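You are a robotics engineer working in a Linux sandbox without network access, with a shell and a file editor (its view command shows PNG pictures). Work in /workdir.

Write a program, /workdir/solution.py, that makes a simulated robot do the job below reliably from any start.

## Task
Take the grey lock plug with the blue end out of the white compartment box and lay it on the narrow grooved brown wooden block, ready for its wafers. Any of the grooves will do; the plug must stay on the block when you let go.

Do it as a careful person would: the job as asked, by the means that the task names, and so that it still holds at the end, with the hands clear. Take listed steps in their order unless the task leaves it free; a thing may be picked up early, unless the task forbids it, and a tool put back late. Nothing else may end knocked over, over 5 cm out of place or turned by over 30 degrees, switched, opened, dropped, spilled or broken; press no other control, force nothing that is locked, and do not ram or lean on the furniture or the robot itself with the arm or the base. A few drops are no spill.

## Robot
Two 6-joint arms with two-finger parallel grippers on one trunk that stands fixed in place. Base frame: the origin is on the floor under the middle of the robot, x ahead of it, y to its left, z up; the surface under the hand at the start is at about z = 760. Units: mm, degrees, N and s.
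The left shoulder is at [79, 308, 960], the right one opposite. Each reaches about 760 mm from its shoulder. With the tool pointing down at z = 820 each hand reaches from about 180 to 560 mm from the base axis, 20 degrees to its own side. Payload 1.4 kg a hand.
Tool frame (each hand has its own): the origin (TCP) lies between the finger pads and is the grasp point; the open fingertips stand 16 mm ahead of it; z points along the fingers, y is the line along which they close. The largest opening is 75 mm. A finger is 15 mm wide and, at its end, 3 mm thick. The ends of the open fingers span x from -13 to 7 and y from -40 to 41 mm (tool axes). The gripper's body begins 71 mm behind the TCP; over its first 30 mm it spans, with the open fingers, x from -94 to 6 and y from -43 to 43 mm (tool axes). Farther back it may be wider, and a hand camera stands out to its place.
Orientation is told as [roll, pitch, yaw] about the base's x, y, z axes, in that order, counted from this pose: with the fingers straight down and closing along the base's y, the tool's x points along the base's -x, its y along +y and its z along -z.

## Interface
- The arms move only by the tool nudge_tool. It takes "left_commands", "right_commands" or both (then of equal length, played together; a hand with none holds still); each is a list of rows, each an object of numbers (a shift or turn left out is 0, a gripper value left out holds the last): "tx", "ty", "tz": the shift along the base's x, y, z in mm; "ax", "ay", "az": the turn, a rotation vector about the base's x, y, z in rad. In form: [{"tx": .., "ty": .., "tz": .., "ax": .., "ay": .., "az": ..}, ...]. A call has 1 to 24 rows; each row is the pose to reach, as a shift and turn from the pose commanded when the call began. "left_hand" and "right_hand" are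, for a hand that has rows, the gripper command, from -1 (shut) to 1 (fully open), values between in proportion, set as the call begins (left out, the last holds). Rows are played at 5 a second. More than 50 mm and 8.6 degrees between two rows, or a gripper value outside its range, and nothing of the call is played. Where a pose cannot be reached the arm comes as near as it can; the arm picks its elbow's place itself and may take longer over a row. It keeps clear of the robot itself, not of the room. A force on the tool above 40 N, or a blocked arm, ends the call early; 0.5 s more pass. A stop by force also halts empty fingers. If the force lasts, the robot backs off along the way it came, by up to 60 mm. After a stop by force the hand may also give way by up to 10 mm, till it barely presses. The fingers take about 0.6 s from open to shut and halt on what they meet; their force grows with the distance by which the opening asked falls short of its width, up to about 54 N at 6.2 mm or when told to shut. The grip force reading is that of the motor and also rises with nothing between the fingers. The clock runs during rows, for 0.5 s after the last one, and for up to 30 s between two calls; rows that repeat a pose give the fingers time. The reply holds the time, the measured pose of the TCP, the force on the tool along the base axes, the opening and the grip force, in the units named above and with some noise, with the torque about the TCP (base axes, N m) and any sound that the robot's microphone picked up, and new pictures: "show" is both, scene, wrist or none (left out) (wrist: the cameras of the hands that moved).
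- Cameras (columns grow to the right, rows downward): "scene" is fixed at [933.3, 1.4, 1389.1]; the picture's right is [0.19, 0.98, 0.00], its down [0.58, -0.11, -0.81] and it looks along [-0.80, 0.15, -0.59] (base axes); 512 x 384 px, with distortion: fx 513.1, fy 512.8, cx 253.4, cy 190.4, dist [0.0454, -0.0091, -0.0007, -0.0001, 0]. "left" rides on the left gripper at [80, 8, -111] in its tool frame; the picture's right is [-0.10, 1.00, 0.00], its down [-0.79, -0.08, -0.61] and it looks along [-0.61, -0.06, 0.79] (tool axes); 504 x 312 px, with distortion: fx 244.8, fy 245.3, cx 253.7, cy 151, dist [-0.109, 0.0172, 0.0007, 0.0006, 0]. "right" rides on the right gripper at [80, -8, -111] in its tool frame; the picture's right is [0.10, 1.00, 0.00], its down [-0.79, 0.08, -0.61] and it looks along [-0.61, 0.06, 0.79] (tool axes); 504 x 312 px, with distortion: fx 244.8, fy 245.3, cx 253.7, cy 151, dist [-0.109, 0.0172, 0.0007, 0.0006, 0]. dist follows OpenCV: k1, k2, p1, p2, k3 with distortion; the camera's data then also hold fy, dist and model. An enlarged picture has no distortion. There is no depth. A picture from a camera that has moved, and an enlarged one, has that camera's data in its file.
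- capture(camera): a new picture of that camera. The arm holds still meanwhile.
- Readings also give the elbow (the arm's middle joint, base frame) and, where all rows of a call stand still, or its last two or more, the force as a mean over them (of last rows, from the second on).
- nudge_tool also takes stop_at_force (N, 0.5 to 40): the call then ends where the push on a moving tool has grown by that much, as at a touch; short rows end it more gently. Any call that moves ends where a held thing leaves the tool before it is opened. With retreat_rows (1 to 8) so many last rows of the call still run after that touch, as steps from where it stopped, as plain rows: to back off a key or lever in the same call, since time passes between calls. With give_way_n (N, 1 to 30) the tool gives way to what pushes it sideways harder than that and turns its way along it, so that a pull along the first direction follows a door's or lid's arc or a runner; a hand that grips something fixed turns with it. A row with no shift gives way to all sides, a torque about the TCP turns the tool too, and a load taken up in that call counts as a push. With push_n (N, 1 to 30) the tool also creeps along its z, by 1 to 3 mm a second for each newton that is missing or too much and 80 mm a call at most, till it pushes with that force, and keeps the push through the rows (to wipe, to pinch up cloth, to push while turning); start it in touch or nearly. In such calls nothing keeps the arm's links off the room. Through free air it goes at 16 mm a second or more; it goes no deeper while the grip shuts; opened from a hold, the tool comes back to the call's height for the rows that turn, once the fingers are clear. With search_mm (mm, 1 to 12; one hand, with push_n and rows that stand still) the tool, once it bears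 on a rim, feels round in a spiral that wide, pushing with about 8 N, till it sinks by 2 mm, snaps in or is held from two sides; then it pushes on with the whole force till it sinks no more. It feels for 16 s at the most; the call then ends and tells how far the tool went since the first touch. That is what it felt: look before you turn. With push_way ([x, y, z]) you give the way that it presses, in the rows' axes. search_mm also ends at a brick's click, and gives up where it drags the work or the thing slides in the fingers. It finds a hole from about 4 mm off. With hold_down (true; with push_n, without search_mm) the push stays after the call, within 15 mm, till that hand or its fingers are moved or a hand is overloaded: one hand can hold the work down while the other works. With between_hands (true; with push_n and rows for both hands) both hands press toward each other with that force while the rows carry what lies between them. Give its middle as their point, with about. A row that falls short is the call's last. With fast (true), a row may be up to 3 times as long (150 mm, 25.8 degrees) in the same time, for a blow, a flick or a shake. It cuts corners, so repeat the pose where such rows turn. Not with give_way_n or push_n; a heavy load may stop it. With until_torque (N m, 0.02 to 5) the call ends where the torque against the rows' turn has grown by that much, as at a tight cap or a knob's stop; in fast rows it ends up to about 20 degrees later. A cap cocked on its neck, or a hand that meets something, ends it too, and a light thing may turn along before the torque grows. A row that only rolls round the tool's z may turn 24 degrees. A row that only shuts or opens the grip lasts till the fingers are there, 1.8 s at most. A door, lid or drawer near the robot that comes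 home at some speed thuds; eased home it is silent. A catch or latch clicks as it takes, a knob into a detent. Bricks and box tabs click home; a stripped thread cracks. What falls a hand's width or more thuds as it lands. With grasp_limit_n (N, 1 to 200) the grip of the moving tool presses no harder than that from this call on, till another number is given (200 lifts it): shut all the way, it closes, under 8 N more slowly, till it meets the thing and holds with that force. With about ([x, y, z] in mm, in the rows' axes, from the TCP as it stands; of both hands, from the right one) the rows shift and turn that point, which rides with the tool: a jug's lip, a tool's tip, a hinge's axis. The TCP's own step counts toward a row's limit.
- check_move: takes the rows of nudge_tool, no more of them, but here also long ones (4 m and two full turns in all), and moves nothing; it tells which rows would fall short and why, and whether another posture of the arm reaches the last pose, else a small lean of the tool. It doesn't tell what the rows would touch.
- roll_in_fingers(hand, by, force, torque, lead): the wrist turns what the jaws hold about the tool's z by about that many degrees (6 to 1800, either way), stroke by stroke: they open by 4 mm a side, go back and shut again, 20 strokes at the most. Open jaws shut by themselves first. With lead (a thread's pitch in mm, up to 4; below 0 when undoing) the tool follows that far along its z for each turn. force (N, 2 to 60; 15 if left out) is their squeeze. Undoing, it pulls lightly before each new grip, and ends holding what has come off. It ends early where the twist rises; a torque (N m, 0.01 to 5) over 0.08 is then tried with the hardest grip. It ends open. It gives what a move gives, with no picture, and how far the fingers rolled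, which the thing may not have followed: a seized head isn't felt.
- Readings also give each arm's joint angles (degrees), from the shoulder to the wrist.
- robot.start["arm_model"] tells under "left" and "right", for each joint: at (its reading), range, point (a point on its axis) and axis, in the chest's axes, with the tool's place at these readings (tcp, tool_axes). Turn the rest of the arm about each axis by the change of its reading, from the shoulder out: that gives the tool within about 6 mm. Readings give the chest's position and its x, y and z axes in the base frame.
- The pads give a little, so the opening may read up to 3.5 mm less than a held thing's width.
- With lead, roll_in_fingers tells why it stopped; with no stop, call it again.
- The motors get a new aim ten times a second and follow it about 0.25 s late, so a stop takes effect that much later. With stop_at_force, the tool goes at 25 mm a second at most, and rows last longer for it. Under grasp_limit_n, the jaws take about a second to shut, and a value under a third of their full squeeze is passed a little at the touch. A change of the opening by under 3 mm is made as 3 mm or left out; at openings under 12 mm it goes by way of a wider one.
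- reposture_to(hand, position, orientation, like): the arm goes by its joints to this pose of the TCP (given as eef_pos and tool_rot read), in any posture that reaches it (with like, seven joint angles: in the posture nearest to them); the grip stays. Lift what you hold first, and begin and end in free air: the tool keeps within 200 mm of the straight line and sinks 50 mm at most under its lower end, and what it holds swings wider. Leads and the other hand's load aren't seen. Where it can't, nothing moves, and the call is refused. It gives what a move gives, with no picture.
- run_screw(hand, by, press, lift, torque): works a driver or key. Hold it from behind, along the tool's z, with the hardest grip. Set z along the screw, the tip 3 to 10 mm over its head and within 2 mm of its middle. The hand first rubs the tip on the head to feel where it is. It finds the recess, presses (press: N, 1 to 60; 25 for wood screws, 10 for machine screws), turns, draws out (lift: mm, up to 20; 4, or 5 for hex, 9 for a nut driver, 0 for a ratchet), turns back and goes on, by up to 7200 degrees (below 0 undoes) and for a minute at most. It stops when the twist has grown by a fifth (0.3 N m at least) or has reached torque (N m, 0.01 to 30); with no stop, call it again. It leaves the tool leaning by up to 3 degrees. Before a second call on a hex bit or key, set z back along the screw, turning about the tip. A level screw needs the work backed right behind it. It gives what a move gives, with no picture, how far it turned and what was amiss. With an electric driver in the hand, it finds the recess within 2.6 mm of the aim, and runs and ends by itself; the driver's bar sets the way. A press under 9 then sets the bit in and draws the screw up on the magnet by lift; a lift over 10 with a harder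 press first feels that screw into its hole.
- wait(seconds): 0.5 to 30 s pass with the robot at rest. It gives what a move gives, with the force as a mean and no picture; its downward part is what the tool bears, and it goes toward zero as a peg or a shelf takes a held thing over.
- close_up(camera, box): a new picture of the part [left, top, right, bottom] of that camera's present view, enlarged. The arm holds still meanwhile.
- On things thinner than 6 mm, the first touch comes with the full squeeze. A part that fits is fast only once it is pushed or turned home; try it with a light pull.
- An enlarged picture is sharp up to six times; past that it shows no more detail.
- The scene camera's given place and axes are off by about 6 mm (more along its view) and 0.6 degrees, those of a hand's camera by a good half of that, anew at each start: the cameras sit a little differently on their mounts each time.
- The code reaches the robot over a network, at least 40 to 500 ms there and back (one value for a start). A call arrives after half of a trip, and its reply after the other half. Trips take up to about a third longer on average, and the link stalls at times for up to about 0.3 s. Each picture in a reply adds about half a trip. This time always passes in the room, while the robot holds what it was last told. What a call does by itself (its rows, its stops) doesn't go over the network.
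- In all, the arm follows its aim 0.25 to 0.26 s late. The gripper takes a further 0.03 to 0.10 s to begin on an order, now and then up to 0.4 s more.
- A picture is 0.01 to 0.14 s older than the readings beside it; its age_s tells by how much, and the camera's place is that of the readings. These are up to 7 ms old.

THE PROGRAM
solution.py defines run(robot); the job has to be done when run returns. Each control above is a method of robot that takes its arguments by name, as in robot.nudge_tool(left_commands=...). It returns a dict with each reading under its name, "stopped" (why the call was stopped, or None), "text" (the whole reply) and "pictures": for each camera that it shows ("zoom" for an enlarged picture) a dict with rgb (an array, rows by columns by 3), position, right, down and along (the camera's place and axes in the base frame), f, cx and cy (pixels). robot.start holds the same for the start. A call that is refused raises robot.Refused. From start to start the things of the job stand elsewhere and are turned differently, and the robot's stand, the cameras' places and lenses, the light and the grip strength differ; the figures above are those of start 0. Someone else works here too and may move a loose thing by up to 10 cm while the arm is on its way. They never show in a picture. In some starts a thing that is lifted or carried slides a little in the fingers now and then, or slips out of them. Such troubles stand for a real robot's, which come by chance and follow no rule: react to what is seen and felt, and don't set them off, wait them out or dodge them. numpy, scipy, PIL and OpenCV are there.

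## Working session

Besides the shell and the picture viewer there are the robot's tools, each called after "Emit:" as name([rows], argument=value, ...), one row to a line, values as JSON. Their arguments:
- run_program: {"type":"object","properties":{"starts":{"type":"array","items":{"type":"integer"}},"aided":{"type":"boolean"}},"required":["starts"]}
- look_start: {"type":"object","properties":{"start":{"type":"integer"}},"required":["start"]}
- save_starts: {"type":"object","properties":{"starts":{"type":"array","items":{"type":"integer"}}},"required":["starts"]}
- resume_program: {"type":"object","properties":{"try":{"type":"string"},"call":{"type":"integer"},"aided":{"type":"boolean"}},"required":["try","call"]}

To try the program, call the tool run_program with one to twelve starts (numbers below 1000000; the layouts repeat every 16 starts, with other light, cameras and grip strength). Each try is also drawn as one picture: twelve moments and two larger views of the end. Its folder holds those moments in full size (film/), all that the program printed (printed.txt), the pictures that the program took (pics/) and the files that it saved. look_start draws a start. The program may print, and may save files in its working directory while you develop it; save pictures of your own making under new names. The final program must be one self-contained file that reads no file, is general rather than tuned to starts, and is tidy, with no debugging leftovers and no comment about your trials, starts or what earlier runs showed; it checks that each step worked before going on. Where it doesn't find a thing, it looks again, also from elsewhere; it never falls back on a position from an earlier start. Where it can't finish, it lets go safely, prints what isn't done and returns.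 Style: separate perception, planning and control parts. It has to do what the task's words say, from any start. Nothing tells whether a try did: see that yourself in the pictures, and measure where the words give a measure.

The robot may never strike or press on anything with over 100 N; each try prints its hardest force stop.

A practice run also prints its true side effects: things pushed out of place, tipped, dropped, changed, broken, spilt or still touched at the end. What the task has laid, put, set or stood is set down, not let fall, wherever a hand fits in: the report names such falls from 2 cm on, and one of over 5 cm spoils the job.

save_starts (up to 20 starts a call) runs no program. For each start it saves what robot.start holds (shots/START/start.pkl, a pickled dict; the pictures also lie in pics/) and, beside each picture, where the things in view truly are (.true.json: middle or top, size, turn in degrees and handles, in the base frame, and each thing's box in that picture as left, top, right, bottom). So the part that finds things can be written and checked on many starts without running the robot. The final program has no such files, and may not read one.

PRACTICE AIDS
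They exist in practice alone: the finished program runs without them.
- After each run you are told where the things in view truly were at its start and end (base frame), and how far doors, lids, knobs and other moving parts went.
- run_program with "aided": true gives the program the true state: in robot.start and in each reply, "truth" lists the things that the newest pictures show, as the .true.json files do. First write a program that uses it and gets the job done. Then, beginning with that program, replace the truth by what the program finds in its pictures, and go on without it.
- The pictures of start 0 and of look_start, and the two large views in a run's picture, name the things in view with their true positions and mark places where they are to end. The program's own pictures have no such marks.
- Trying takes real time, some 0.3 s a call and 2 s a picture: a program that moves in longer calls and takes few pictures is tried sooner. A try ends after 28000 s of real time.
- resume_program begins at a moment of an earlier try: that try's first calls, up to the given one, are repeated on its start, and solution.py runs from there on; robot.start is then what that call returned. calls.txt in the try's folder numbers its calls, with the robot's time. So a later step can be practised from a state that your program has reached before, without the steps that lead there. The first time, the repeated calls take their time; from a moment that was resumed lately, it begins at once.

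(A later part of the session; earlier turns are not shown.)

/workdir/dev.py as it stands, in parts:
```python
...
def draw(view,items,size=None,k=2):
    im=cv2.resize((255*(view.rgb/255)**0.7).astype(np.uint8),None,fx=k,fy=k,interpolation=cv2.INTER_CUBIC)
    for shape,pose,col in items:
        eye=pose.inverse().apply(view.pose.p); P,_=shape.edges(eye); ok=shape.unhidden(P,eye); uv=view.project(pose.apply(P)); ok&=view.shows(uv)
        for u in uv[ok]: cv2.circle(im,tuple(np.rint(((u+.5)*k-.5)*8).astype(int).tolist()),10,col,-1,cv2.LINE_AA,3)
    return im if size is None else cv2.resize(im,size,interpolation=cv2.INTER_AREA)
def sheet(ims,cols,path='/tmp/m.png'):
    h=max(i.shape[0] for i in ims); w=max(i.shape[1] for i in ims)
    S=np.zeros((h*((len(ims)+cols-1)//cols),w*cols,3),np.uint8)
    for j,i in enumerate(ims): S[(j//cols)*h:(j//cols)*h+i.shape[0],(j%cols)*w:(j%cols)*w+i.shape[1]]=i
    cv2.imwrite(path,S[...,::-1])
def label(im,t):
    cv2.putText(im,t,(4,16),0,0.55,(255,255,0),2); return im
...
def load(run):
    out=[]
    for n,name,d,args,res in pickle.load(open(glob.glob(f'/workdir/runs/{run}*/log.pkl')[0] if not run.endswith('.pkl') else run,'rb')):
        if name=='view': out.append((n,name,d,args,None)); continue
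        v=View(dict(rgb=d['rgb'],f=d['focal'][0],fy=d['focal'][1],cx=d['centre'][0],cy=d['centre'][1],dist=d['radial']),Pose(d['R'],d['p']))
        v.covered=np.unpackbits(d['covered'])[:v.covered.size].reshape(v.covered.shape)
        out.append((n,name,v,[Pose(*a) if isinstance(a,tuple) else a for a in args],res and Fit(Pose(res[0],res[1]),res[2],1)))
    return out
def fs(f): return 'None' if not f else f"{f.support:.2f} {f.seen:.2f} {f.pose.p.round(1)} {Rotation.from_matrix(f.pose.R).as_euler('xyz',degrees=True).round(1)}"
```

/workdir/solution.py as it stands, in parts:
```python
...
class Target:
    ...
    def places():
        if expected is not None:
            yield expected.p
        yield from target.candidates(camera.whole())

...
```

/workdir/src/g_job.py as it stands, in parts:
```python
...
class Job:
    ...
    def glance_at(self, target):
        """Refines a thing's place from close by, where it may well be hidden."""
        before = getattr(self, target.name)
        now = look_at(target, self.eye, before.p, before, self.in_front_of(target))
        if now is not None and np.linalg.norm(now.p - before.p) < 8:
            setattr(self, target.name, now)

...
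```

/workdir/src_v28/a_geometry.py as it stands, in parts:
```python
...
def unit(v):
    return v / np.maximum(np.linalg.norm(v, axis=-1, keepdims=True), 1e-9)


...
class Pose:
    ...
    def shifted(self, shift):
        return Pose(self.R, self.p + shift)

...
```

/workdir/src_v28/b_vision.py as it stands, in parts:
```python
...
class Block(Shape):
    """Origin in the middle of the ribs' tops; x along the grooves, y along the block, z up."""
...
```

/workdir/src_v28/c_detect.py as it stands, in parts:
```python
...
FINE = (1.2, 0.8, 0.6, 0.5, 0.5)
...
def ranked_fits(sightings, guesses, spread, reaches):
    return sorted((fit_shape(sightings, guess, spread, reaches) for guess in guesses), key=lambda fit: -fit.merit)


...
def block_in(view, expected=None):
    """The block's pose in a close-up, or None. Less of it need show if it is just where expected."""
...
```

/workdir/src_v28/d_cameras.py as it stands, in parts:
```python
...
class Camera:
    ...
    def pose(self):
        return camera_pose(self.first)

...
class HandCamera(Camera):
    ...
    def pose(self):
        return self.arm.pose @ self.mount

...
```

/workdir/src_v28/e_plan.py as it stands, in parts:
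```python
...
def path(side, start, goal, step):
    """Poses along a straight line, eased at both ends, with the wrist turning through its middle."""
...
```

```bash
cd /workdir && cat > /tmp/t1.py <<'E'
import sys; sys.path.insert(0,'/workdir')
from dev import *
L=[x for x in load('029_start64') if x[1]=='block']
ims=[]
for n,name,v,args,res in L:
    if n not in (41,43,50): continue
    exp=args[0]
    S=[(v,Block())]; sp=(12,12,12,4,4,6)
    f0=block_in(v,exp)
    print(n,'orig',fs(f0), round(f0.merit,3))
    sight=unit(exp.p-v.pose.p)
    fits=ranked_fits(S,[exp]+[f0.pose.shifted(sight*d) for d in (-9,-6,-3,3,6,9)],sp,FINE)
    for f in fits: print('   ',fs(f),round(f.merit,3))
    ims.append(label(draw(v,[(Block(),f0.pose,(255,0,0)),(Block(),fits[0].pose,(0,255,0))]),str(n)))
sheet(ims,2)
E
python /tmp/t1.py
```

```text
41 orig 0.72 0.76 [ 280.7 -112.3  778.6] [ 3.2 -1.3 34.2] 0.357
    0.73 0.76 [ 280.5 -112.3  778.8] [ 3.2 -2.1 34.2] 0.36
    0.73 0.76 [ 280.5 -112.3  778.8] [ 3.2 -2.1 34.2] 0.36
    0.72 0.76 [ 280.7 -112.3  778.6] [ 3.2 -1.3 34.2] 0.357
    0.72 0.76 [ 280.7 -112.3  778.6] [ 3.2 -1.3 34.2] 0.356
    0.72 0.76 [ 280.7 -112.3  778.6] [ 3.2 -1.3 34.2] 0.356
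    0.72 0.76 [ 281.1 -111.9  778.8] [ 3.3 -1.1 34.9] 0.353
    0.45 0.76 [ 277.5 -108.   785.3] [ 3.1 -1.9 34. ] 0.148
43 orig 0.55 0.76 [ 276.6 -108.2  776.1] [ 5.1 -0.7 34.7] 0.226
    0.59 0.73 [ 280.  -112.4  769.1] [ 2.3  0.5 34.4] 0.247
    0.56 0.73 [ 279.5 -111.9  770.2] [ 2.9  0.6 34.7] 0.227
    0.53 0.76 [ 275.7 -107.   777.4] [ 4.9 -0.3 34.9] 0.21
    0.53 0.76 [ 275.7 -107.   777.4] [ 4.9 -0.3 34.9] 0.209
    0.50 0.81 [ 275.3 -105.7  779.2] [ 5.7 -0.2 33.7] 0.203
    0.51 0.76 [ 280.  -113.   778.7] [ 1.2 -0.8 34.5] 0.198
    0.40 0.70 [ 280.6 -113.4  769.1] [ 3.5 -2.5 34.3] 0.107
50 orig 0.65 0.74 [ 282.3 -115.4  778.5] [ 7.2 -2.7 33.8] 0.296
    0.65 0.77 [ 282.4 -115.4  778.4] [ 7.1 -2.6 33.8] 0.306
    0.65 0.74 [ 282.4 -115.4  778.5] [ 7.2 -2.8 33.8] 0.298
    0.65 0.74 [ 282.4 -115.4  778.5] [ 7.2 -2.9 33.8] 0.297
    0.65 0.74 [ 282.4 -115.4  778.4] [ 7.2 -2.8 33.8] 0.297
    0.65 0.74 [ 282.3 -115.4  778.5] [ 7.2 -2.9 33.8] 0.296
    0.63 0.77 [ 282.3 -115.3  778.4] [ 6.8 -3.1 33.7] 0.295
    0.51 0.70 [ 279.4 -110.4  770.5] [ 3.5  0.5 34.9] 0.184
```

View /tmp/m.png

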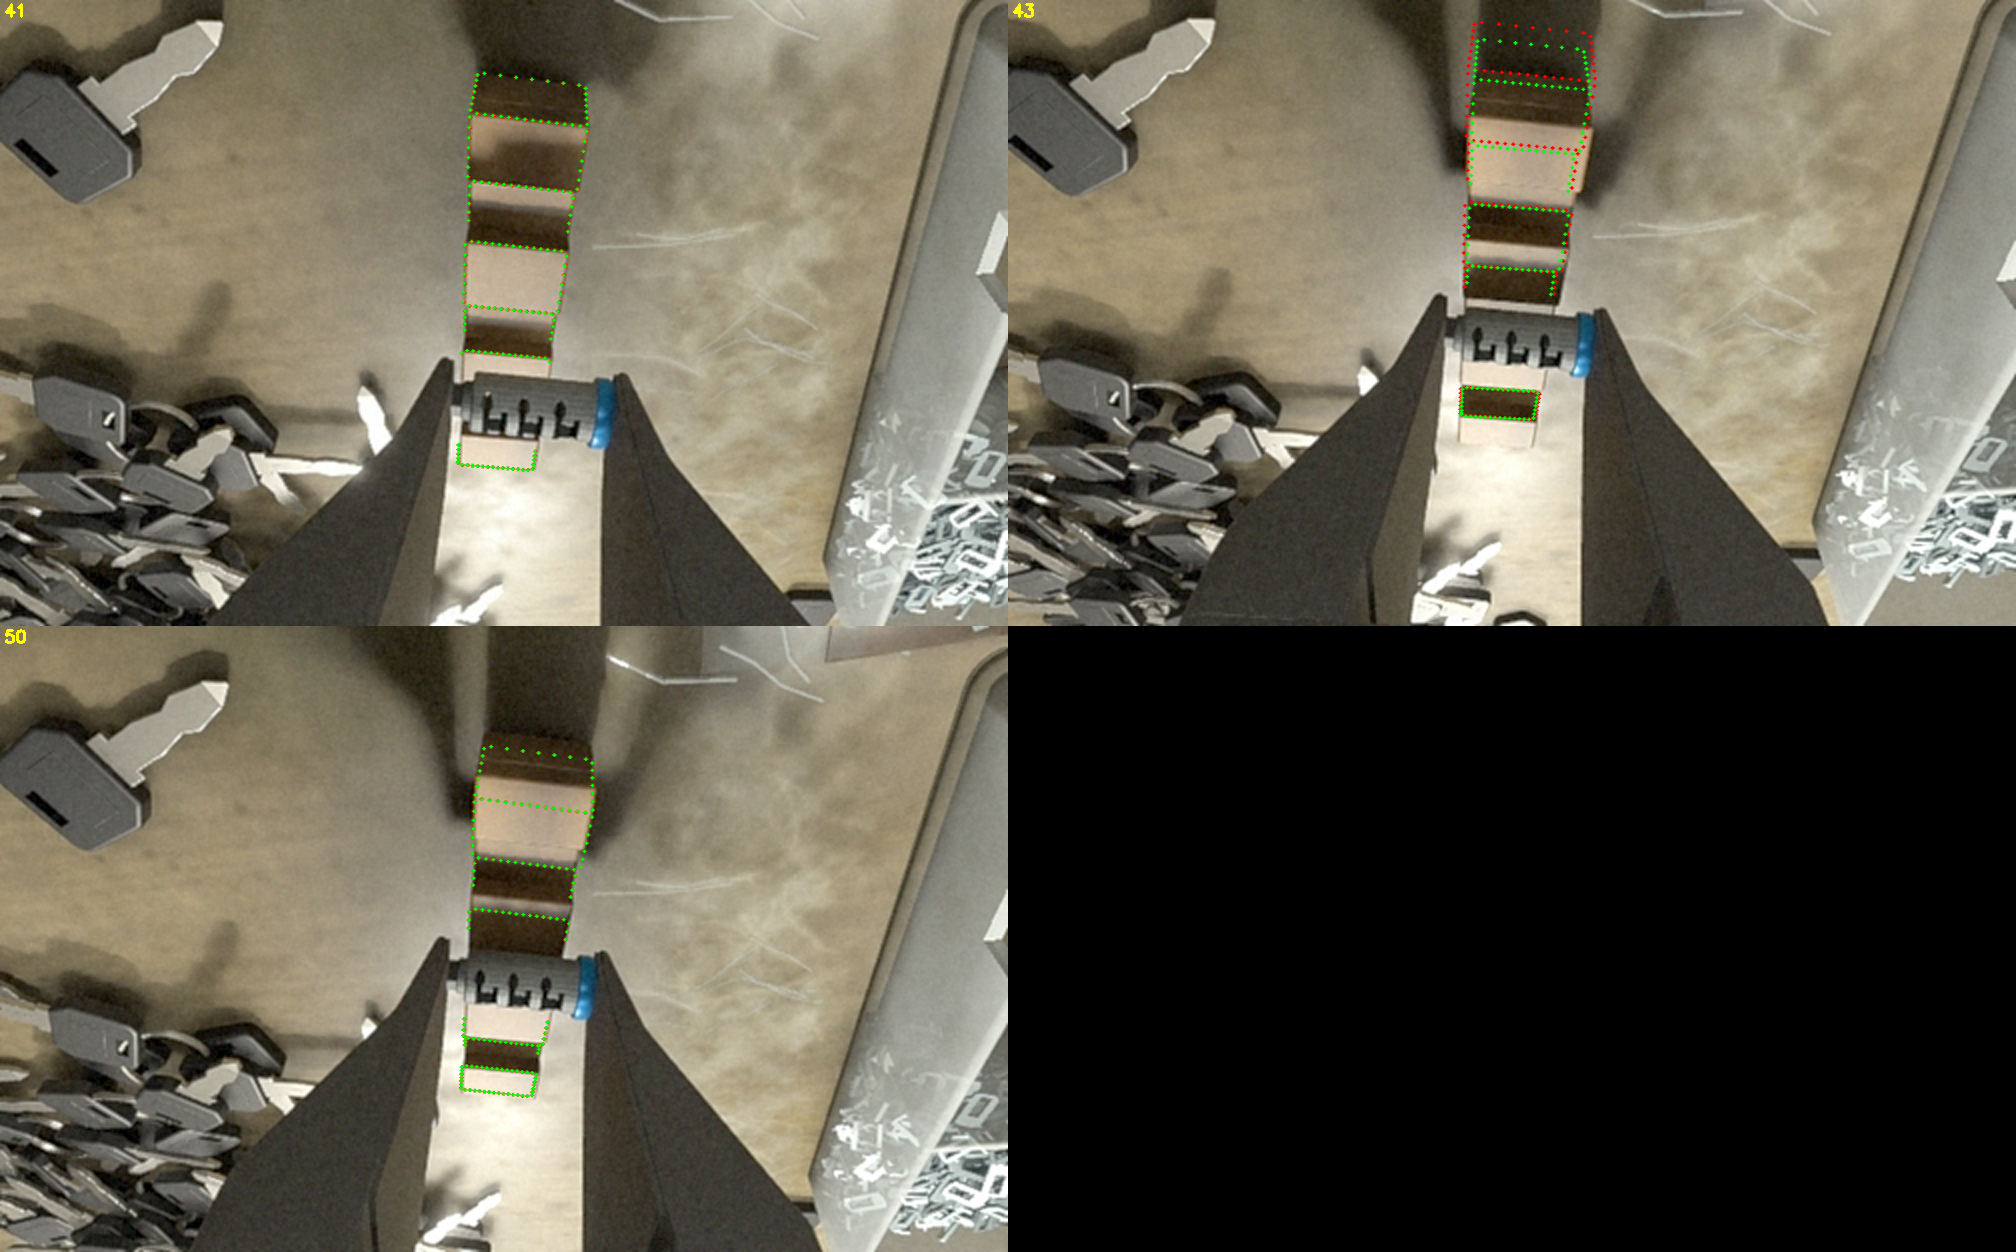

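```bash
cd /workdir && cat > /tmp/t2.py <<'E'
import glob,re,numpy as np,ast
rows=[]
for f in sorted(glob.glob('/workdir/runs/0[12]*_start*/log.txt')):
    r=int(f.split('/')[-2][:3])
    if r<19: continue
    last=None; z=None; op=None; prevplug=None
    for l in open(f):
        m=re.search(r'-> (\[.*?\]) .* o=([\d.]+)',l)
        if m: z=ast.literal_eval(m.group(1))[2]; op=float(m.group(2))
        m=re.match(r'\[(\d+)\] (block|plug) fit ([\d.]+) ([\d.]+) (\[.*?\])',l)
        if m:
            p=np.array(ast.literal_eval(m.group(5)))
            if m.group(2)=='block':
                if last is not None and z is not None and z<812 and op<36: rows.append(('b',np.linalg.norm(p-last[0]),float(m.group(3)),last[1],z,f.split('/')[-2],m.group(1),(p-last[0]).round(1)))
                last=(p,float(m.group(3)))
            else:
                if prevplug is not None and z is not None and z<818 and op<50: rows.append(('p',np.linalg.norm(p-prevplug[0]),float(m.group(3)),prevplug[1],z,f.split('/')[-2],m.group(1),(p-prevplug[0]).round(1)))
                prevplug=(p,float(m.group(3)))
for k in 'bp':
    R=[r for r in rows if r[0]==k]; d=np.array([r[1] for r in R]); print(k,len(d),np.percentile(d,[50,75,90,95,99]).round(1))
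    for r in sorted(R,key=lambda r:-r[1])[:14]: print('  ',round(r[1],1),*r[2:])
E
python /tmp/t2.py
```

```text
b 119 [ 1.4  2.1  3.2  4.6 26. ]
   31.2 0.74 0.7 790.9 024_start28 65 [-22.2 -21.8   1.7]
   29.6 0.74 0.74 792.4 020_start60 45 [-20.2 -21.6  -0.2]
   9.5 0.65 0.55 798.5 029_start64 50 [ 5.7 -7.2  2.4]
   6.3 0.55 0.72 798.6 029_start64 43 [-4.1  4.1 -2.5]
   5.4 0.68 0.72 799.4 027_start22 193 [ 4.3  1.6 -2.9]
   4.7 0.68 0.7 795.0 020_start33 44 [ 3.   1.  -3.5]
   4.6 0.68 0.7 798.9 027_start22 208 [ 3.8  1.9 -1.8]
   3.9 0.55 0.73 792.6 020_start48 48 [-2.3  0.4  3.1]
   3.8 0.7 0.68 809.4 027_start22 215 [-3.1  0.2  2.2]
   3.6 0.68 0.68 809.0 027_start22 202 [-1.5 -2.1  2.5]
   3.6 0.63 0.7 787.1 027_start22 275 [ 3.5  0.5 -0.6]
   3.4 0.76 0.7 811.2 027_start22 158 [-3.1 -0.6  1.3]
   3.1 0.67 0.67 804.5 024_start17 52 [ 2.2 -2.2 -0.1]
   3.1 0.59 0.71 788.5 026_start27 69 [-1.2  1.2  2.6]
p 78 [1.3 1.8 2.2 2.7 3. ]
   3.1 0.75 0.77 809.1 020_start48 20 [ 1.9 -2.4 -0.6]
   2.9 0.69 0.74 807.9 028_start16 21 [-0.8 -2.7  0.7]
   2.7 0.75 0.76 817.5 029_start65 22 [ 2.5 -1.  -0.2]
   2.7 0.75 0.76 816.0 021_start20 20 [ 1.6 -2.  -0.8]
   2.7 0.71 0.73 793.2 027_start22 71 [2.6 0.6 0.1]
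   2.5 0.75 0.77 808.7 021_start18 44 [-2.5 -0.3 -0.2]
   2.5 0.75 0.75 813.4 021_start16 21 [ 1.2 -2.1 -0.5]
   2.2 0.75 0.76 809.6 021_start22 21 [ 2.  -0.7 -0.7]
   2.2 0.75 0.75 806.3 023_start37 44 [-1.2 -1.8  0.4]
   2.1 0.74 0.76 800.4 026_start22 21 [ 2.1  0.  -0.3]
   2.1 0.75 0.75 813.4 020_start33 18 [ 1.4 -1.4 -0.7]
   2.1 0.73 0.75 794.1 026_start22 130 [2.  0.6 0.1]
   1.9 0.75 0.77 804.5 025_start26 21 [-1.   1.6 -0.4]
   1.9 0.75 0.76 813.1 021_start18 21 [-1.4 -1.2 -0.4]
```

```bash
cd /workdir && python - <<'E'
p='src/g_job.py'
s=open(p).read()
s=s.replace("if now is not None and np.linalg.norm(now.p - before.p) < 8:","if now is not None and np.linalg.norm(now.p - before.p) < 5:")
s=s.replace('"""Refines a thing\'s place from close by, where it may well be hidden."""','"""Refines a thing\'s place from close by, where it may well be hidden and glare may fake an edge."""')
s=s.rstrip('\n')+'\n'
open(p,'w').write(s)
p='src/a_geometry.py'
s=open(p).read()
s='''"""Takes the lock plug out of the compartment box and lays it in a groove of the wooden block.

The scene camera gives the rough places. The hand's camera, checked against the fingers, guides the rest:
shapes are fitted to its close-ups, the hand comes down in stages, and it feels for the last millimetres.
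Lengths are in mm and angles in degrees.
"""

'''+s
open(p,'w').write(s)
E
cat > build.sh <<'E'
#!/bin/bash
cd /workdir
if [ "$1" = final ]; then cat src/*.py | grep -vE '^\s*note\(' > solution.py; else cat src/*.py hook.py > solution.py; fi
[ "$1" = inject ] && sed "s/^_MODES=MODES/_MODES='$2'.split(',')/" inject.py >> solution.py
python -c "import ast;ast.parse(open('/workdir/solution.py').read())" && wc -l solution.py
E
./build.sh final; cp solution.py /tmp/final.py; (python -m pyflakes /tmp/final.py; python -m pycodestyle --max-line-length=120 /tmp/final.py) 2>&1 | head; python - <<'E'
import ast,re,collections
s=open('/tmp/final.py').read(); t=ast.parse(s)
names=set()
for n in ast.walk(t):
    if isinstance(n,(ast.FunctionDef,ast.ClassDef)): names.add(n.name)
    if isinstance(n,ast.Name) and isinstance(n.ctx,ast.Store): names.add(n.id)
    if isinstance(n,ast.Attribute) and isinstance(n.ctx,ast.Store): names.add(n.attr)
    if isinstance(n,ast.arg): names.add(n.arg)
for n in sorted(names):
    if len(re.findall(r'\b'+n+r'\b',s))<2: print('unused',n)
print(max(map(len,s.splitlines())))
E
grep -nE "note|truth|open\(|print" /tmp/final.py; ./build.sh
```

```text
1236 solution.py
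python3.13: No module named pyflakes
python3.13: No module named pycodestyle
unused LIGHT
unused __matmul__
unused run
120
1028:        """Looks for a thing with the hand's camera, and notes its place if it is in view."""
1236:            print(f"{trouble}: {setback}.")
1293 solution.py
```

Emit:
run_program(starts=[1080,2361,3482,4603,5724,6845,7966,9087,10216,11338,12460,13582])

```text
start 1080: the program ran to its end; ended at 75 s after 61 calls; force stops 0; side effects: none; picture: runs/030_start1080/film.png
truly, at the start (base frame, mm): lock plug middle [450.0, 48.0, 770.0], turned -135.0 degrees; grooved block middle [412.0, -97.0, 769.0], turned -154.0 degrees; key pair middle [313.0, -147.0, 779.0], turned 83.0 degrees; key ring middle [301.0, -179.0, 774.0], turned to -40.8 degrees (shut -150.0, open 150.0); key ring middle [302.0, -155.0, 769.0], turned to -28.9 degrees (shut -150.0, open 150.0); second key middle [323.0, -152.0, 769.0], turned to 51.1 degrees (shut -150.0, open 150.0); key pair middle [267.0, -156.0, 769.0], turned -168.0 degrees; key pair middle [349.0, -192.0, 785.0], turned 157.0 degrees; key middle [333.0, -157.0, 763.0], turned -38.0 degrees; second key middle [285.0, -196.0, 771.0], turned to 9.0 degrees (shut -150.0, open 150.0); key middle [273.0, -165.0, 763.0], turned 166.0 degrees; key middle [318.0, -216.0, 767.0], turned -108.0 degrees; second key middle [352.0, -248.0, 794.0], turned to 47.5 degrees (shut -150.0, open 150.0); second key middle [300.0, -218.0, 771.0], turned to 0.5 degrees (shut -150.0, open 150.0); key ring middle [384.0, -203.0, 781.0], turned to 17.8 degrees (shut -150.0, open 150.0); second key middle [334.0, -224.0, 775.0], turned to -29.4 degrees (shut -150.0, open 150.0)
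truly, at the end (base frame, mm): lock plug middle [417.0, -97.0, 778.0], turned -155.0 degrees; grooved block middle [414.0, -98.0, 769.0], turned -154.0 degrees; key pair middle [361.0, -126.0, 764.0], turned 131.0 degrees; key ring middle [378.0, -156.0, 764.0], turned to -39.6 degrees (shut -150.0, open 150.0); second key middle [393.0, -187.0, 769.0], turned to 24.1 degrees (shut -150.0, open 150.0); second key middle [384.0, -178.0, 763.0], turned to 32.5 degrees (shut -150.0, open 150.0); second key middle [407.0, -205.0, 779.0], turned to 1.8 degrees (shut -150.0, open 150.0); key ring middle [384.0, -203.0, 781.0], turned to 17.8 degrees (shut -150.0, open 150.0); key pair middle [349.0, -192.0, 785.0], turned 157.0 degrees; second key middle [323.0, -152.0, 769.0], turned to 51.1 degrees (shut -150.0, open 150.0); key pair middle [313.0, -147.0, 779.0], turned 83.0 degrees; key ring middle [403.0, -207.0, 769.0], turned to -35.6 degrees (shut -150.0, open 150.0); key middle [333.0, -157.0, 763.0], turned -38.0 degrees; second key middle [425.0, -218.0, 775.0], turned to 39.9 degrees (shut -150.0, open 150.0); second key middle [440.0, -210.0, 763.0], turned to -2.8 degrees (shut -150.0, open 150.0); key ring middle [302.0, -155.0, 769.0], turned to -28.9 degrees (shut -150.0, open 150.0)
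truly, parts that move: key ring turns from -150 (shut) to 150 (open) degrees: -40.8 at the start, -40.8 to -40.8 on the way, -40.8 at the end; key ring turns from -150 (shut) to 150 (open) degrees: -28.9 at the start, -28.9 to -28.9 on the way, -28.9 at the end; second key turns from -150 (shut) to 150 (open) degrees: 51.1 at the start, 51.1 to 51.1 on the way, 51.1 at the end; second key turns from -150 (shut) to 150 (open) degrees: 9 at the start, 9 to 9 on the way, 9 at the end; second key turns from -150 (shut) to 150 (open) degrees: 47.5 at the start, 47.5 to 47.5 on the way, 47.5 at the end; second key turns from -150 (shut) to 150 (open) degrees: 0.5 at the start, 0.5 to 0.5 on the way, 0.5 at the end; key ring turns from -150 (shut) to 150 (open) degrees: 17.8 at the start, 17.8 to 17.8 on the way, 17.8 at the end; second key turns from -150 (shut) to 150 (open) degrees: -29.4 at the start, -29.4 to -29.4 on the way, -29.4 at the end

start 2361: the program ran to its end; ended at 59 s after 57 calls; force stops 0; side effects: none; picture: runs/030_start2361/film.png
truly, at the start (base frame, mm): lock plug middle [415.0, 12.0, 770.0], turned -135.0 degrees; grooved block middle [310.0, -53.0, 769.0], turned -52.0 degrees; high-window wafer middle [322.0, 61.0, 761.0], turned 22.0 degrees; high-window wafer middle [320.0, 39.0, 763.0], turned -85.0 degrees; high-window wafer middle [320.0, 52.0, 761.0], turned -142.0 degrees; high-window wafer middle [346.0, 60.0, 762.0], turned 0.0 degrees; high-window wafer middle [331.0, 39.0, 763.0], turned 20.0 degrees; high-window wafer middle [350.0, 53.0, 763.0], turned 16.0 degrees; high-window wafer middle [345.0, 46.0, 763.0], turned 0.0 degrees; high-window wafer middle [331.0, 47.0, 761.0], turned 180.0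 degrees; high-window wafer middle [340.0, 42.0, 763.0], turned -98.0 degrees; high-window wafer middle [312.0, 42.0, 761.0], turned -141.0 degrees; high-window wafer middle [329.0, 34.0, 763.0], turned -9.0 degrees; key pair middle [278.0, -183.0, 779.0], turned 83.0 degrees; high-window wafer middle [345.0, 37.0, 764.0], turned 103.0 degrees; high-window wafer middle [317.0, 33.0, 763.0], turned -29.0 degrees
truly, at the end (base frame, mm): lock plug middle [311.0, -52.0, 778.0], turned -52.0 degrees; grooved block middle [311.0, -53.0, 769.0], turned -51.0 degrees; high-window wafer middle [325.0, 17.0, 763.0], turned 36.0 degrees; high-window wafer middle [327.0, 21.0, 762.0], turned 71.0 degrees; high-window wafer middle [336.0, 22.0, 762.0], turned 83.0 degrees; high-window wafer middle [346.0, 20.0, 762.0], turned 60.0 degrees; high-window wafer middle [336.0, 29.0, 765.0], turned 43.0 degrees; high-window wafer middle [317.0, 33.0, 763.0], turned -29.0 degrees; high-window wafer middle [329.0, 34.0, 763.0], turned -9.0 degrees; high-window wafer middle [341.0, 29.0, 762.0], turned -107.0 degrees; high-window wafer middle [352.0, 27.0, 763.0], turned -136.0 degrees; high-window wafer middle [347.0, 30.0, 763.0], turned -161.0 degrees; high-window wafer middle [320.0, 39.0, 763.0], turned -85.0 degrees; high-window wafer middle [331.0, 39.0, 763.0], turned 20.0 degrees; high-window wafer middle [345.0, 37.0, 764.0], turned 103.0 degrees; high-window wafer middle [312.0, 42.0, 761.0], turned -141.0 degrees
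truly, parts that move: second key turns from -150 (shut) to 150 (open) degrees: 51.1 at the start, 51.1 to 51.1 on the way, 51.1 at the end; key ring turns from -150 (shut) to 150 (open) degrees: -28.9 at the start, -28.9 to -28.9 on the way, -28.9 at the end; key ring turns from -150 (shut) to 150 (open) degrees: -39.6 at the start, -39.6 to -39.6 on the way, -39.6 at the end; key ring turns from -150 (shut) to 150 (open) degrees: -40.8 at the start, -40.8 to -40.8 on the way, -40.8 at the end; key ring turns from -150 (shut) to 150 (open) degrees: 17.8 at the start, 17.8 to 17.8 on the way, 17.8 at the end; second key turns from -150 (shut) to 150 (open) degrees: 32.5 at the start, 32.5 to 32.5 on the way, 32.5 at the end; second key turns from -150 (shut) to 150 (open) degrees: 24.1 at the start, 24.1 to 24.1 on the way, 24.1 at the end

start 3482: the program ran to its end; ended at 57 s after 58 calls; force stops 0; side effects: none; picture: runs/030_start3482/film.png
truly, at the start (base frame, mm): lock plug middle [450.0, 48.0, 770.0], turned -135.0 degrees; grooved block middle [383.0, -53.0, 769.0], turned 177.0 degrees; key pair middle [313.0, -147.0, 779.0], turned 83.0 degrees; key ring middle [301.0, -179.0, 774.0], turned to -40.8 degrees (shut -150.0, open 150.0); key ring middle [302.0, -155.0, 769.0], turned to -28.9 degrees (shut -150.0, open 150.0); second key middle [323.0, -152.0, 769.0], turned to 51.1 degrees (shut -150.0, open 150.0); key pair middle [267.0, -156.0, 769.0], turned -168.0 degrees; key pair middle [349.0, -192.0, 785.0], turned 157.0 degrees; key middle [333.0, -157.0, 763.0], turned -38.0 degrees; second key middle [285.0, -196.0, 771.0], turned to 9.0 degrees (shut -150.0, open 150.0); key middle [273.0, -165.0, 763.0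], turned 166.0 degrees; high-window wafer middle [358.0, 96.0, 761.0], turned 22.0 degrees; high-window wafer middle [347.0, 78.0, 761.0], turned -141.0 degrees; high-window wafer middle [356.0, 87.0, 761.0], turned -142.0 degrees; high-window wafer middle [356.0, 75.0, 763.0], turned -85.0 degrees; high-window wafer middle [352.0, 69.0, 763.0], turned -29.0 degrees
truly, at the end (base frame, mm): lock plug middle [381.0, -53.0, 778.0], turned -4.0 degrees; grooved block middle [383.0, -53.0, 769.0], turned 177.0 degrees; key pair middle [361.0, -126.0, 764.0], turned 131.0 degrees; key ring middle [378.0, -156.0, 764.0], turned to -39.6 degrees (shut -150.0, open 150.0); second key middle [323.0, -152.0, 769.0], turned to 51.1 degrees (shut -150.0, open 150.0); key pair middle [313.0, -147.0, 779.0], turned 83.0 degrees; key middle [333.0, -157.0, 763.0], turned -38.0 degrees; high-window wafer middle [361.0, 53.0, 763.0], turned 36.0 degrees; high-window wafer middle [382.0, 56.0, 762.0], turned 60.0 degrees; high-window wafer middle [371.0, 58.0, 762.0], turned 83.0 degrees; high-window wafer middle [363.0, 56.0, 762.0], turned 71.0 degrees; high-window wafer middle [371.0, 64.0, 765.0], turned 43.0 degrees; high-window wafer middle [387.0, 63.0, 763.0], turned -136.0 degrees; key middle [269.0, -63.0, 763.0], turned 65.0 degrees; key ring middle [302.0, -155.0, 769.0], turned to -28.9 degrees (shut -150.0, open 150.0); second key middle [384.0, -178.0, 763.0], turned to 32.5 degrees (shut -150.0, open 150.0)
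truly, parts that move: key ring turns from -150 (shut) to 150 (open) degrees: -40.8 at the start, -40.8 to -40.8 on the way, -40.8 at the end; key ring turns from -150 (shut) to 150 (open) degrees: -28.9 at the start, -28.9 to -28.9 on the way, -28.9 at the end; second key turns from -150 (shut) to 150 (open) degrees: 51.1 at the start, 51.1 to 51.1 on the way, 51.1 at the end; second key turns from -150 (shut) to 150 (open) degrees: 9 at the start, 9 to 9 on the way, 9 at the end; second key turns from -150 (shut) to 150 (open) degrees: 0.5 at the start, 0.5 to 0.5 on the way, 0.5 at the end; second key turns from -150 (shut) to 150 (open) degrees: 47.5 at the start, 47.5 to 47.5 on the way, 47.5 at the end; second key turns from -150 (shut) to 150 (open) degrees: -29.4 at the start, -29.4 to -29.4 on the way, -29.4 at the end; key ring turns from -150 (shut) to 150 (open) degrees: -39.6 at the start, -39.6 to -39.6 on the way, -39.6 at the end

start 4603: the program ran to its end; ended at 46 s after 49 calls; force stops 0; side effects: none; picture: runs/030_start4603/film.png
truly, at the start (base frame, mm): lock plug middle [380.0, -23.0, 770.0], turned -135.0 degrees; grooved block middle [338.0, -190.0, 769.0], turned 59.0 degrees; second key middle [336.0, -276.0, 779.0], turned to 1.8 degrees (shut -150.0, open 150.0); key ring middle [313.0, -274.0, 781.0], turned to 17.8 degrees (shut -150.0, open 150.0); second key middle [354.0, -289.0, 775.0], turned to 39.9 degrees (shut -150.0, open 150.0); key pair middle [279.0, -263.0, 785.0], turned 156.0 degrees; key ring middle [306.0, -318.0, 788.0], turned to -6.8 degrees (shut -150.0, open 150.0); key pair middle [327.0, -347.0, 794.0], turned -53.0 degrees; second key middle [282.0, -319.0, 794.0], turned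 to 47.5 degrees (shut -150.0, open 150.0); second key middle [291.0, -300.0, 784.0], turned to 19.4 degrees (shut -150.0, open 150.0); key ring middle [348.0, -311.0, 776.0], turned to -6.4 degrees (shut -150.0, open 150.0); key pair middle [313.0, -292.0, 777.0], turned 67.0 degrees; second key middle [322.0, -257.0, 769.0], turned to 24.1 degrees (shut -150.0, open 150.0); key middle [386.0, -307.0, 770.0], turned -69.0 degrees; key pair middle [355.0, -305.0, 768.0], turned -38.0 degrees; key ring middle [299.0, -325.0, 782.0], turned to -4.5 degrees (shut -150.0, open 150.0)
truly, at the end (base frame, mm): lock plug middle [339.0, -189.0, 778.0], turned -122.0 degrees; grooved block middle [339.0, -190.0, 769.0], turned 59.0 degrees; key pair middle [291.0, -197.0, 764.0], turned 131.0 degrees; key ring middle [307.0, -227.0, 764.0], turned to -39.6 degrees (shut -150.0, open 150.0); second key middle [322.0, -257.0, 769.0], turned to 24.1 degrees (shut -150.0, open 150.0); key ring middle [313.0, -274.0, 781.0], turned to 17.8 degrees (shut -150.0, open 150.0); key pair middle [279.0, -263.0, 785.0], turned 156.0 degrees; second key middle [336.0, -276.0, 779.0], turned to 1.8 degrees (shut -150.0, open 150.0); second key middle [314.0, -249.0, 763.0], turned to 32.5 degrees (shut -150.0, open 150.0); second key middle [252.0, -223.0, 769.0], turned to 51.1 degrees (shut -150.0, open 150.0); key ring middle [333.0, -278.0, 769.0], turned to -35.6 degrees (shut -150.0, open 150.0); key pair middle [242.0, -218.0, 779.0], turned 83.0 degrees; second key middle [354.0, -289.0, 775.0], turned to 39.9 degrees (shut -150.0, open 150.0); key middle [262.0, -228.0, 763.0], turned -38.0 degrees; second key middle [291.0, -300.0, 784.0], turned to 19.4 degrees (shut -150.0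, open 150.0); second key middle [369.0, -281.0, 763.0], turned to -2.8 degrees (shut -150.0, open 150.0)
truly, parts that move: second key turns from -150 (shut) to 150 (open) degrees: 1.8 at the start, 1.8 to 1.8 on the way, 1.8 at the end; key ring turns from -150 (shut) to 150 (open) degrees: 17.8 at the start, 17.8 to 17.8 on the way, 17.8 at the end; second key turns from -150 (shut) to 150 (open) degrees: 39.9 at the start, 39.9 to 39.9 on the way, 39.9 at the end; key ring turns from -150 (shut) to 150 (open) degrees: -6.8 at the start, -6.8 to -6.8 on the way, -6.8 at the end; second key turns from -150 (shut) to 150 (open) degrees: 47.5 at the start, 47.5 to 47.5 on the way, 47.5 at the end; second key turns from -150 (shut) to 150 (open) degrees: 19.4 at the start, 19.4 to 19.4 on the way, 19.4 at the end; key ring turns from -150 (shut) to 150 (open) degrees: -6.4 at the start, -6.4 to -6.4 on the way, -6.4 at the end; second key turns from -150 (shut) to 150 (open) degrees: 24.1 at the start, 24.1 to 24.1 on the way, 24.1 at the end

start 5724: the program ran to its end; ended at 87 s after 77 calls; force stops 0; side effects: none; picture: runs/030_start5724/film.png
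truly, at the start (base frame, mm): lock plug middle [415.0, 12.0, 770.0], turned -135.0 degrees; grooved block middle [217.0, -59.0, 769.0], turned -47.0 degrees; key pair middle [278.0, -183.0, 779.0], turned 83.0 degrees; second key middle [288.0, -188.0, 769.0], turned to 51.1 degrees (shut -150.0, open 150.0); key pair middle [326.0, -161.0, 764.0], turned 131.0 degrees; key ring middle [267.0, -190.0, 769.0], turned to -28.9 degrees (shut -150.0, open 150.0); key pair middle [314.0, -228.0, 785.0], turned 157.0 degrees; key middle [297.0, -192.0, 763.0], turned -38.0 degrees; high-window wafer middle [322.0, 61.0, 761.0], turned 22.0 degrees; high-window wafer middle [346.0, 60.0, 762.0], turned 0.0 degrees; key ring middle [342.0, -192.0, 764.0], turned to -39.6 degrees (shut -150.0, open 150.0); high-window wafer middle [320.0, 52.0, 761.0], turned -142.0 degrees; high-window wafer middle [350.0, 53.0, 763.0], turned 16.0 degrees; key ring middle [266.0, -214.0, 774.0], turned to -40.8 degrees (shut -150.0, open 150.0); key pair middle [231.0, -192.0, 769.0], turned -168.0 degrees; high-window wafer middle [345.0, 46.0, 763.0], turned 0.0 degrees
truly, at the end (base frame, mm): lock plug middle [238.0, -36.0, 778.0], turned -48.0 degrees; grooved block middle [218.0, -58.0, 769.0], turned -47.0 degrees; key middle [234.0, -98.0, 763.0], turned 65.0 degrees; high-window wafer middle [325.0, 17.0, 763.0], turned 36.0 degrees; high-window wafer middle [317.0, 33.0, 763.0], turned -29.0 degrees; high-window wafer middle [327.0, 21.0, 762.0], turned 71.0 degrees; high-window wafer middle [312.0, 42.0, 761.0], turned -141.0 degrees; high-window wafer middle [322.0, 34.0, 762.0], turned 4.0 degrees; high-window wafer middle [328.0, 27.0, 761.0], turned -4.0 degrees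; high-window wafer middle [320.0, 39.0, 763.0], turned -85.0 degrees; high-window wafer middle [329.0, 34.0, 763.0], turned -9.0 degrees; high-window wafer middle [336.0, 23.0, 762.0], turned 83.0 degrees; high-window wafer middle [336.0, 29.0, 765.0], turned 43.0 degrees; high-window wafer middle [331.0, 39.0, 763.0], turned 20.0 degrees; high-window wafer middle [346.0, 20.0, 762.0], turned 60.0 degrees; high-window wafer middle [320.0, 52.0, 761.0], turned -142.0 degrees
truly, parts that move: second key turns from -150 (shut) to 150 (open) degrees: 51.1 at the start, 51.1 to 51.1 on the way, 51.1 at the end; key ring turns from -150 (shut) to 150 (open) degrees: -28.9 at the start, -28.9 to -28.9 on the way, -28.9 at the end; key ring turns from -150 (shut) to 150 (open) degrees: -39.6 at the start, -39.6 to -39.6 on the way, -39.6 at the end; key ring turns from -150 (shut) to 150 (open) degrees: -40.8 at the start, -40.8 to -40.8 on the way, -40.8 at the end; second key turns from -150 (shut) to 150 (open) degrees: 51.1 at the start, 51.1 to 51.1 on the way, 51.1 at the end; key ring turns from -150 (shut) to 150 (open) degrees: 17.8 at the start, 17.8 to 17.8 on the way, 17.8 at the end; second key turns from -150 (shut) to 150 (open) degrees: 24.1 at the start, 24.1 to 24.1 on the way, 24.1 at the end; second key turns from -150 (shut) to 150 (open) degrees: 32.5 at the start, 32.5 to 32.5 on the way, 32.5 at the end

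start 6845: the program ran to its end; ended at 62 s after 59 calls; force stops 0; side effects: none; picture: runs/030_start6845/film.png
truly, at the start (base frame, mm): lock plug middle [450.0, 48.0, 770.0], turned -135.0 degrees; grooved block middle [305.0, 23.0, 770.0], turned -177.0 degrees; high-window wafer middle [358.0, 96.0, 761.0], turned 22.0 degrees; high-window wafer middle [381.0, 95.0, 762.0], turned 0.0 degrees; high-window wafer middle [356.0, 87.0, 761.0], turned -142.0 degrees; high-window wafer middle [385.0, 89.0, 763.0], turned 16.0 degrees; high-window wafer middle [366.0, 82.0, 761.0], turned 180.0 degrees; high-window wafer middle [347.0, 78.0, 761.0], turned -141.0 degrees; high-window wafer middle [380.0, 82.0, 763.0], turned 0.0 degrees; high-window wafer middle [356.0, 75.0, 763.0], turned -85.0 degrees; high-window wafer middle [366.0, 74.0, 763.0], turned 20.0 degrees; high-window wafer middle [352.0, 69.0, 763.0], turned -29.0 degrees; high-window wafer middle [380.0, 72.0, 764.0], turned 103.0 degrees; high-window wafer middle [371.0, 64.0, 765.0], turned 43.0 degrees; key middle [269.0, -63.0, 763.0], turned 65.0 degrees; key pair middle [313.0, -147.0, 779.0], turned 83.0 degrees
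truly, at the end (base frame, mm): lock plug middle [306.0, 22.0, 780.0], turned 2.0 degrees; grooved block middle [305.0, 22.0, 770.0], turned -177.0 degrees; high-window wafer middle [361.0, 52.0, 763.0], turned 36.0 degrees; high-window wafer middle [352.0, 69.0, 763.0], turned -29.0 degrees; high-window wafer middle [363.0, 56.0, 762.0], turned 71.0 degrees; high-window wafer middle [358.0, 69.0, 762.0], turned 4.0 degrees; high-window wafer middle [363.0, 62.0, 761.0], turned -4.0 degrees; high-window wafer middle [356.0, 75.0, 763.0], turned -85.0 degrees; high-window wafer middle [347.0, 78.0, 761.0], turned -141.0 degrees; high-window wafer middle [364.0, 69.0, 763.0], turned -9.0 degrees; high-window wafer middle [371.0, 58.0, 762.0], turned 83.0 degrees; high-window wafer middle [371.0, 64.0, 765.0], turned 43.0 degrees; high-window wafer middle [366.0, 74.0, 763.0], turned 20.0 degrees; high-window wafer middle [382.0, 56.0, 762.0], turned 60.0 degrees; high-window wafer middle [376.0, 65.0, 762.0], turned -107.0 degrees; high-window wafer middle [356.0, 87.0, 761.0], turned -142.0 degrees
truly, parts that move: second key turns from -150 (shut) to 150 (open) degrees: 51.1 at the start, 51.1 to 51.1 on the way, 51.1 at the end; key ring turns from -150 (shut) to 150 (open) degrees: -40.8 at the start, -40.8 to -40.8 on the way, -40.8 at the end; second key turns from -150 (shut) to 150 (open) degrees: 9 at the start, 9 to 9 on the way, 9 at the end; second key turns from -150 (shut) to 150 (open) degrees: 0.5 at the start, 0.5 to 0.5 on the way, 0.5 at the end; key ring turns from -150 (shut) to 150 (open) degrees: -39.6 at the start, -39.6 to -39.6 on the way, -39.6 at the end

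start 7966: the program ran to its end; ended at 82 s after 65 calls; force stops 0; side effects: none; picture: runs/030_start7966/film.png
truly, at the start (base frame, mm): lock plug middle [450.0, -23.0, 770.0], turned -135.0 degrees; grooved block middle [202.0, -106.0, 771.0], turned -32.0 degrees; key pair middle [313.0, -218.0, 779.0], turned 83.0 degrees; key pair middle [349.0, -263.0, 785.0], turned 157.0 degrees; second key middle [352.0, -319.0, 794.0], turned to 47.5 degrees (shut -150.0, open 150.0); key ring middle [301.0, -250.0, 774.0], turned to -40.8 degrees (shut -150.0, open 150.0); key ring middle [336.0, -332.0, 793.0], turned to -21.3 degrees (shut -150.0, open 150.0); second key middle [362.0, -300.0, 784.0], turned to 19.4 degrees (shut -150.0, open 150.0); key ring middle [302.0, -226.0, 769.0], turned to -28.9 degrees (shut -150.0, open 150.0); second key middle [323.0, -223.0, 769.0], turned to 51.1 degrees (shut -150.0, open 150.0); second key middle [285.0, -267.0, 771.0], turned to 9.0 degrees (shut -150.0, open 150.0); second key middle [334.0, -295.0, 775.0], turned to -29.4 degrees (shut -150.0, open 150.0); key pair middle [267.0, -227.0, 769.0], turned -168.0 degrees; key ring middle [384.0, -274.0, 781.0], turned to 17.8 degrees (shut -150.0, open 150.0); key pair middle [364.0, -321.0, 789.0], turned 24.0 degrees; second key middle [300.0, -289.0, 771.0], turned to 0.5 degrees (shut -150.0, open 150.0)
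truly, at the end (base frame, mm): lock plug middle [219.0, -82.0, 780.0], turned -32.0 degrees; grooved block middle [202.0, -106.0, 771.0], turned -32.0 degrees; key middle [269.0, -133.0, 763.0], turned 65.0 degrees; key middle [206.0, -176.0, 763.0], turned 15.0 degrees; key pair middle [267.0, -227.0, 769.0], turned -168.0 degrees; high-window wafer middle [361.0, -18.0, 763.0], turned 36.0 degrees; high-window wafer middle [356.0, 4.0, 763.0], turned -85.0 degrees; key pair middle [313.0, -218.0, 779.0], turned 83.0 degrees; key middle [273.0, -236.0, 763.0], turned 166.0 degrees; second key middle [323.0, -223.0, 769.0], turned to 51.1 degrees (shut -150.0, open 150.0); high-window wafer middle [366.0, 4.0, 763.0], turned 20.0 degrees; high-window wafer middle [356.0, 16.0, 761.0], turned -142.0 degrees; key middle [333.0, -228.0, 763.0], turned -38.0 degrees; key middle [170.0, -240.0, 763.0], turned 50.0 degrees; high-window wafer middle [382.0, -15.0, 762.0], turned 60.0 degrees; high-window wafer middle [366.0, 11.0, 761.0], turned 180.0 degrees
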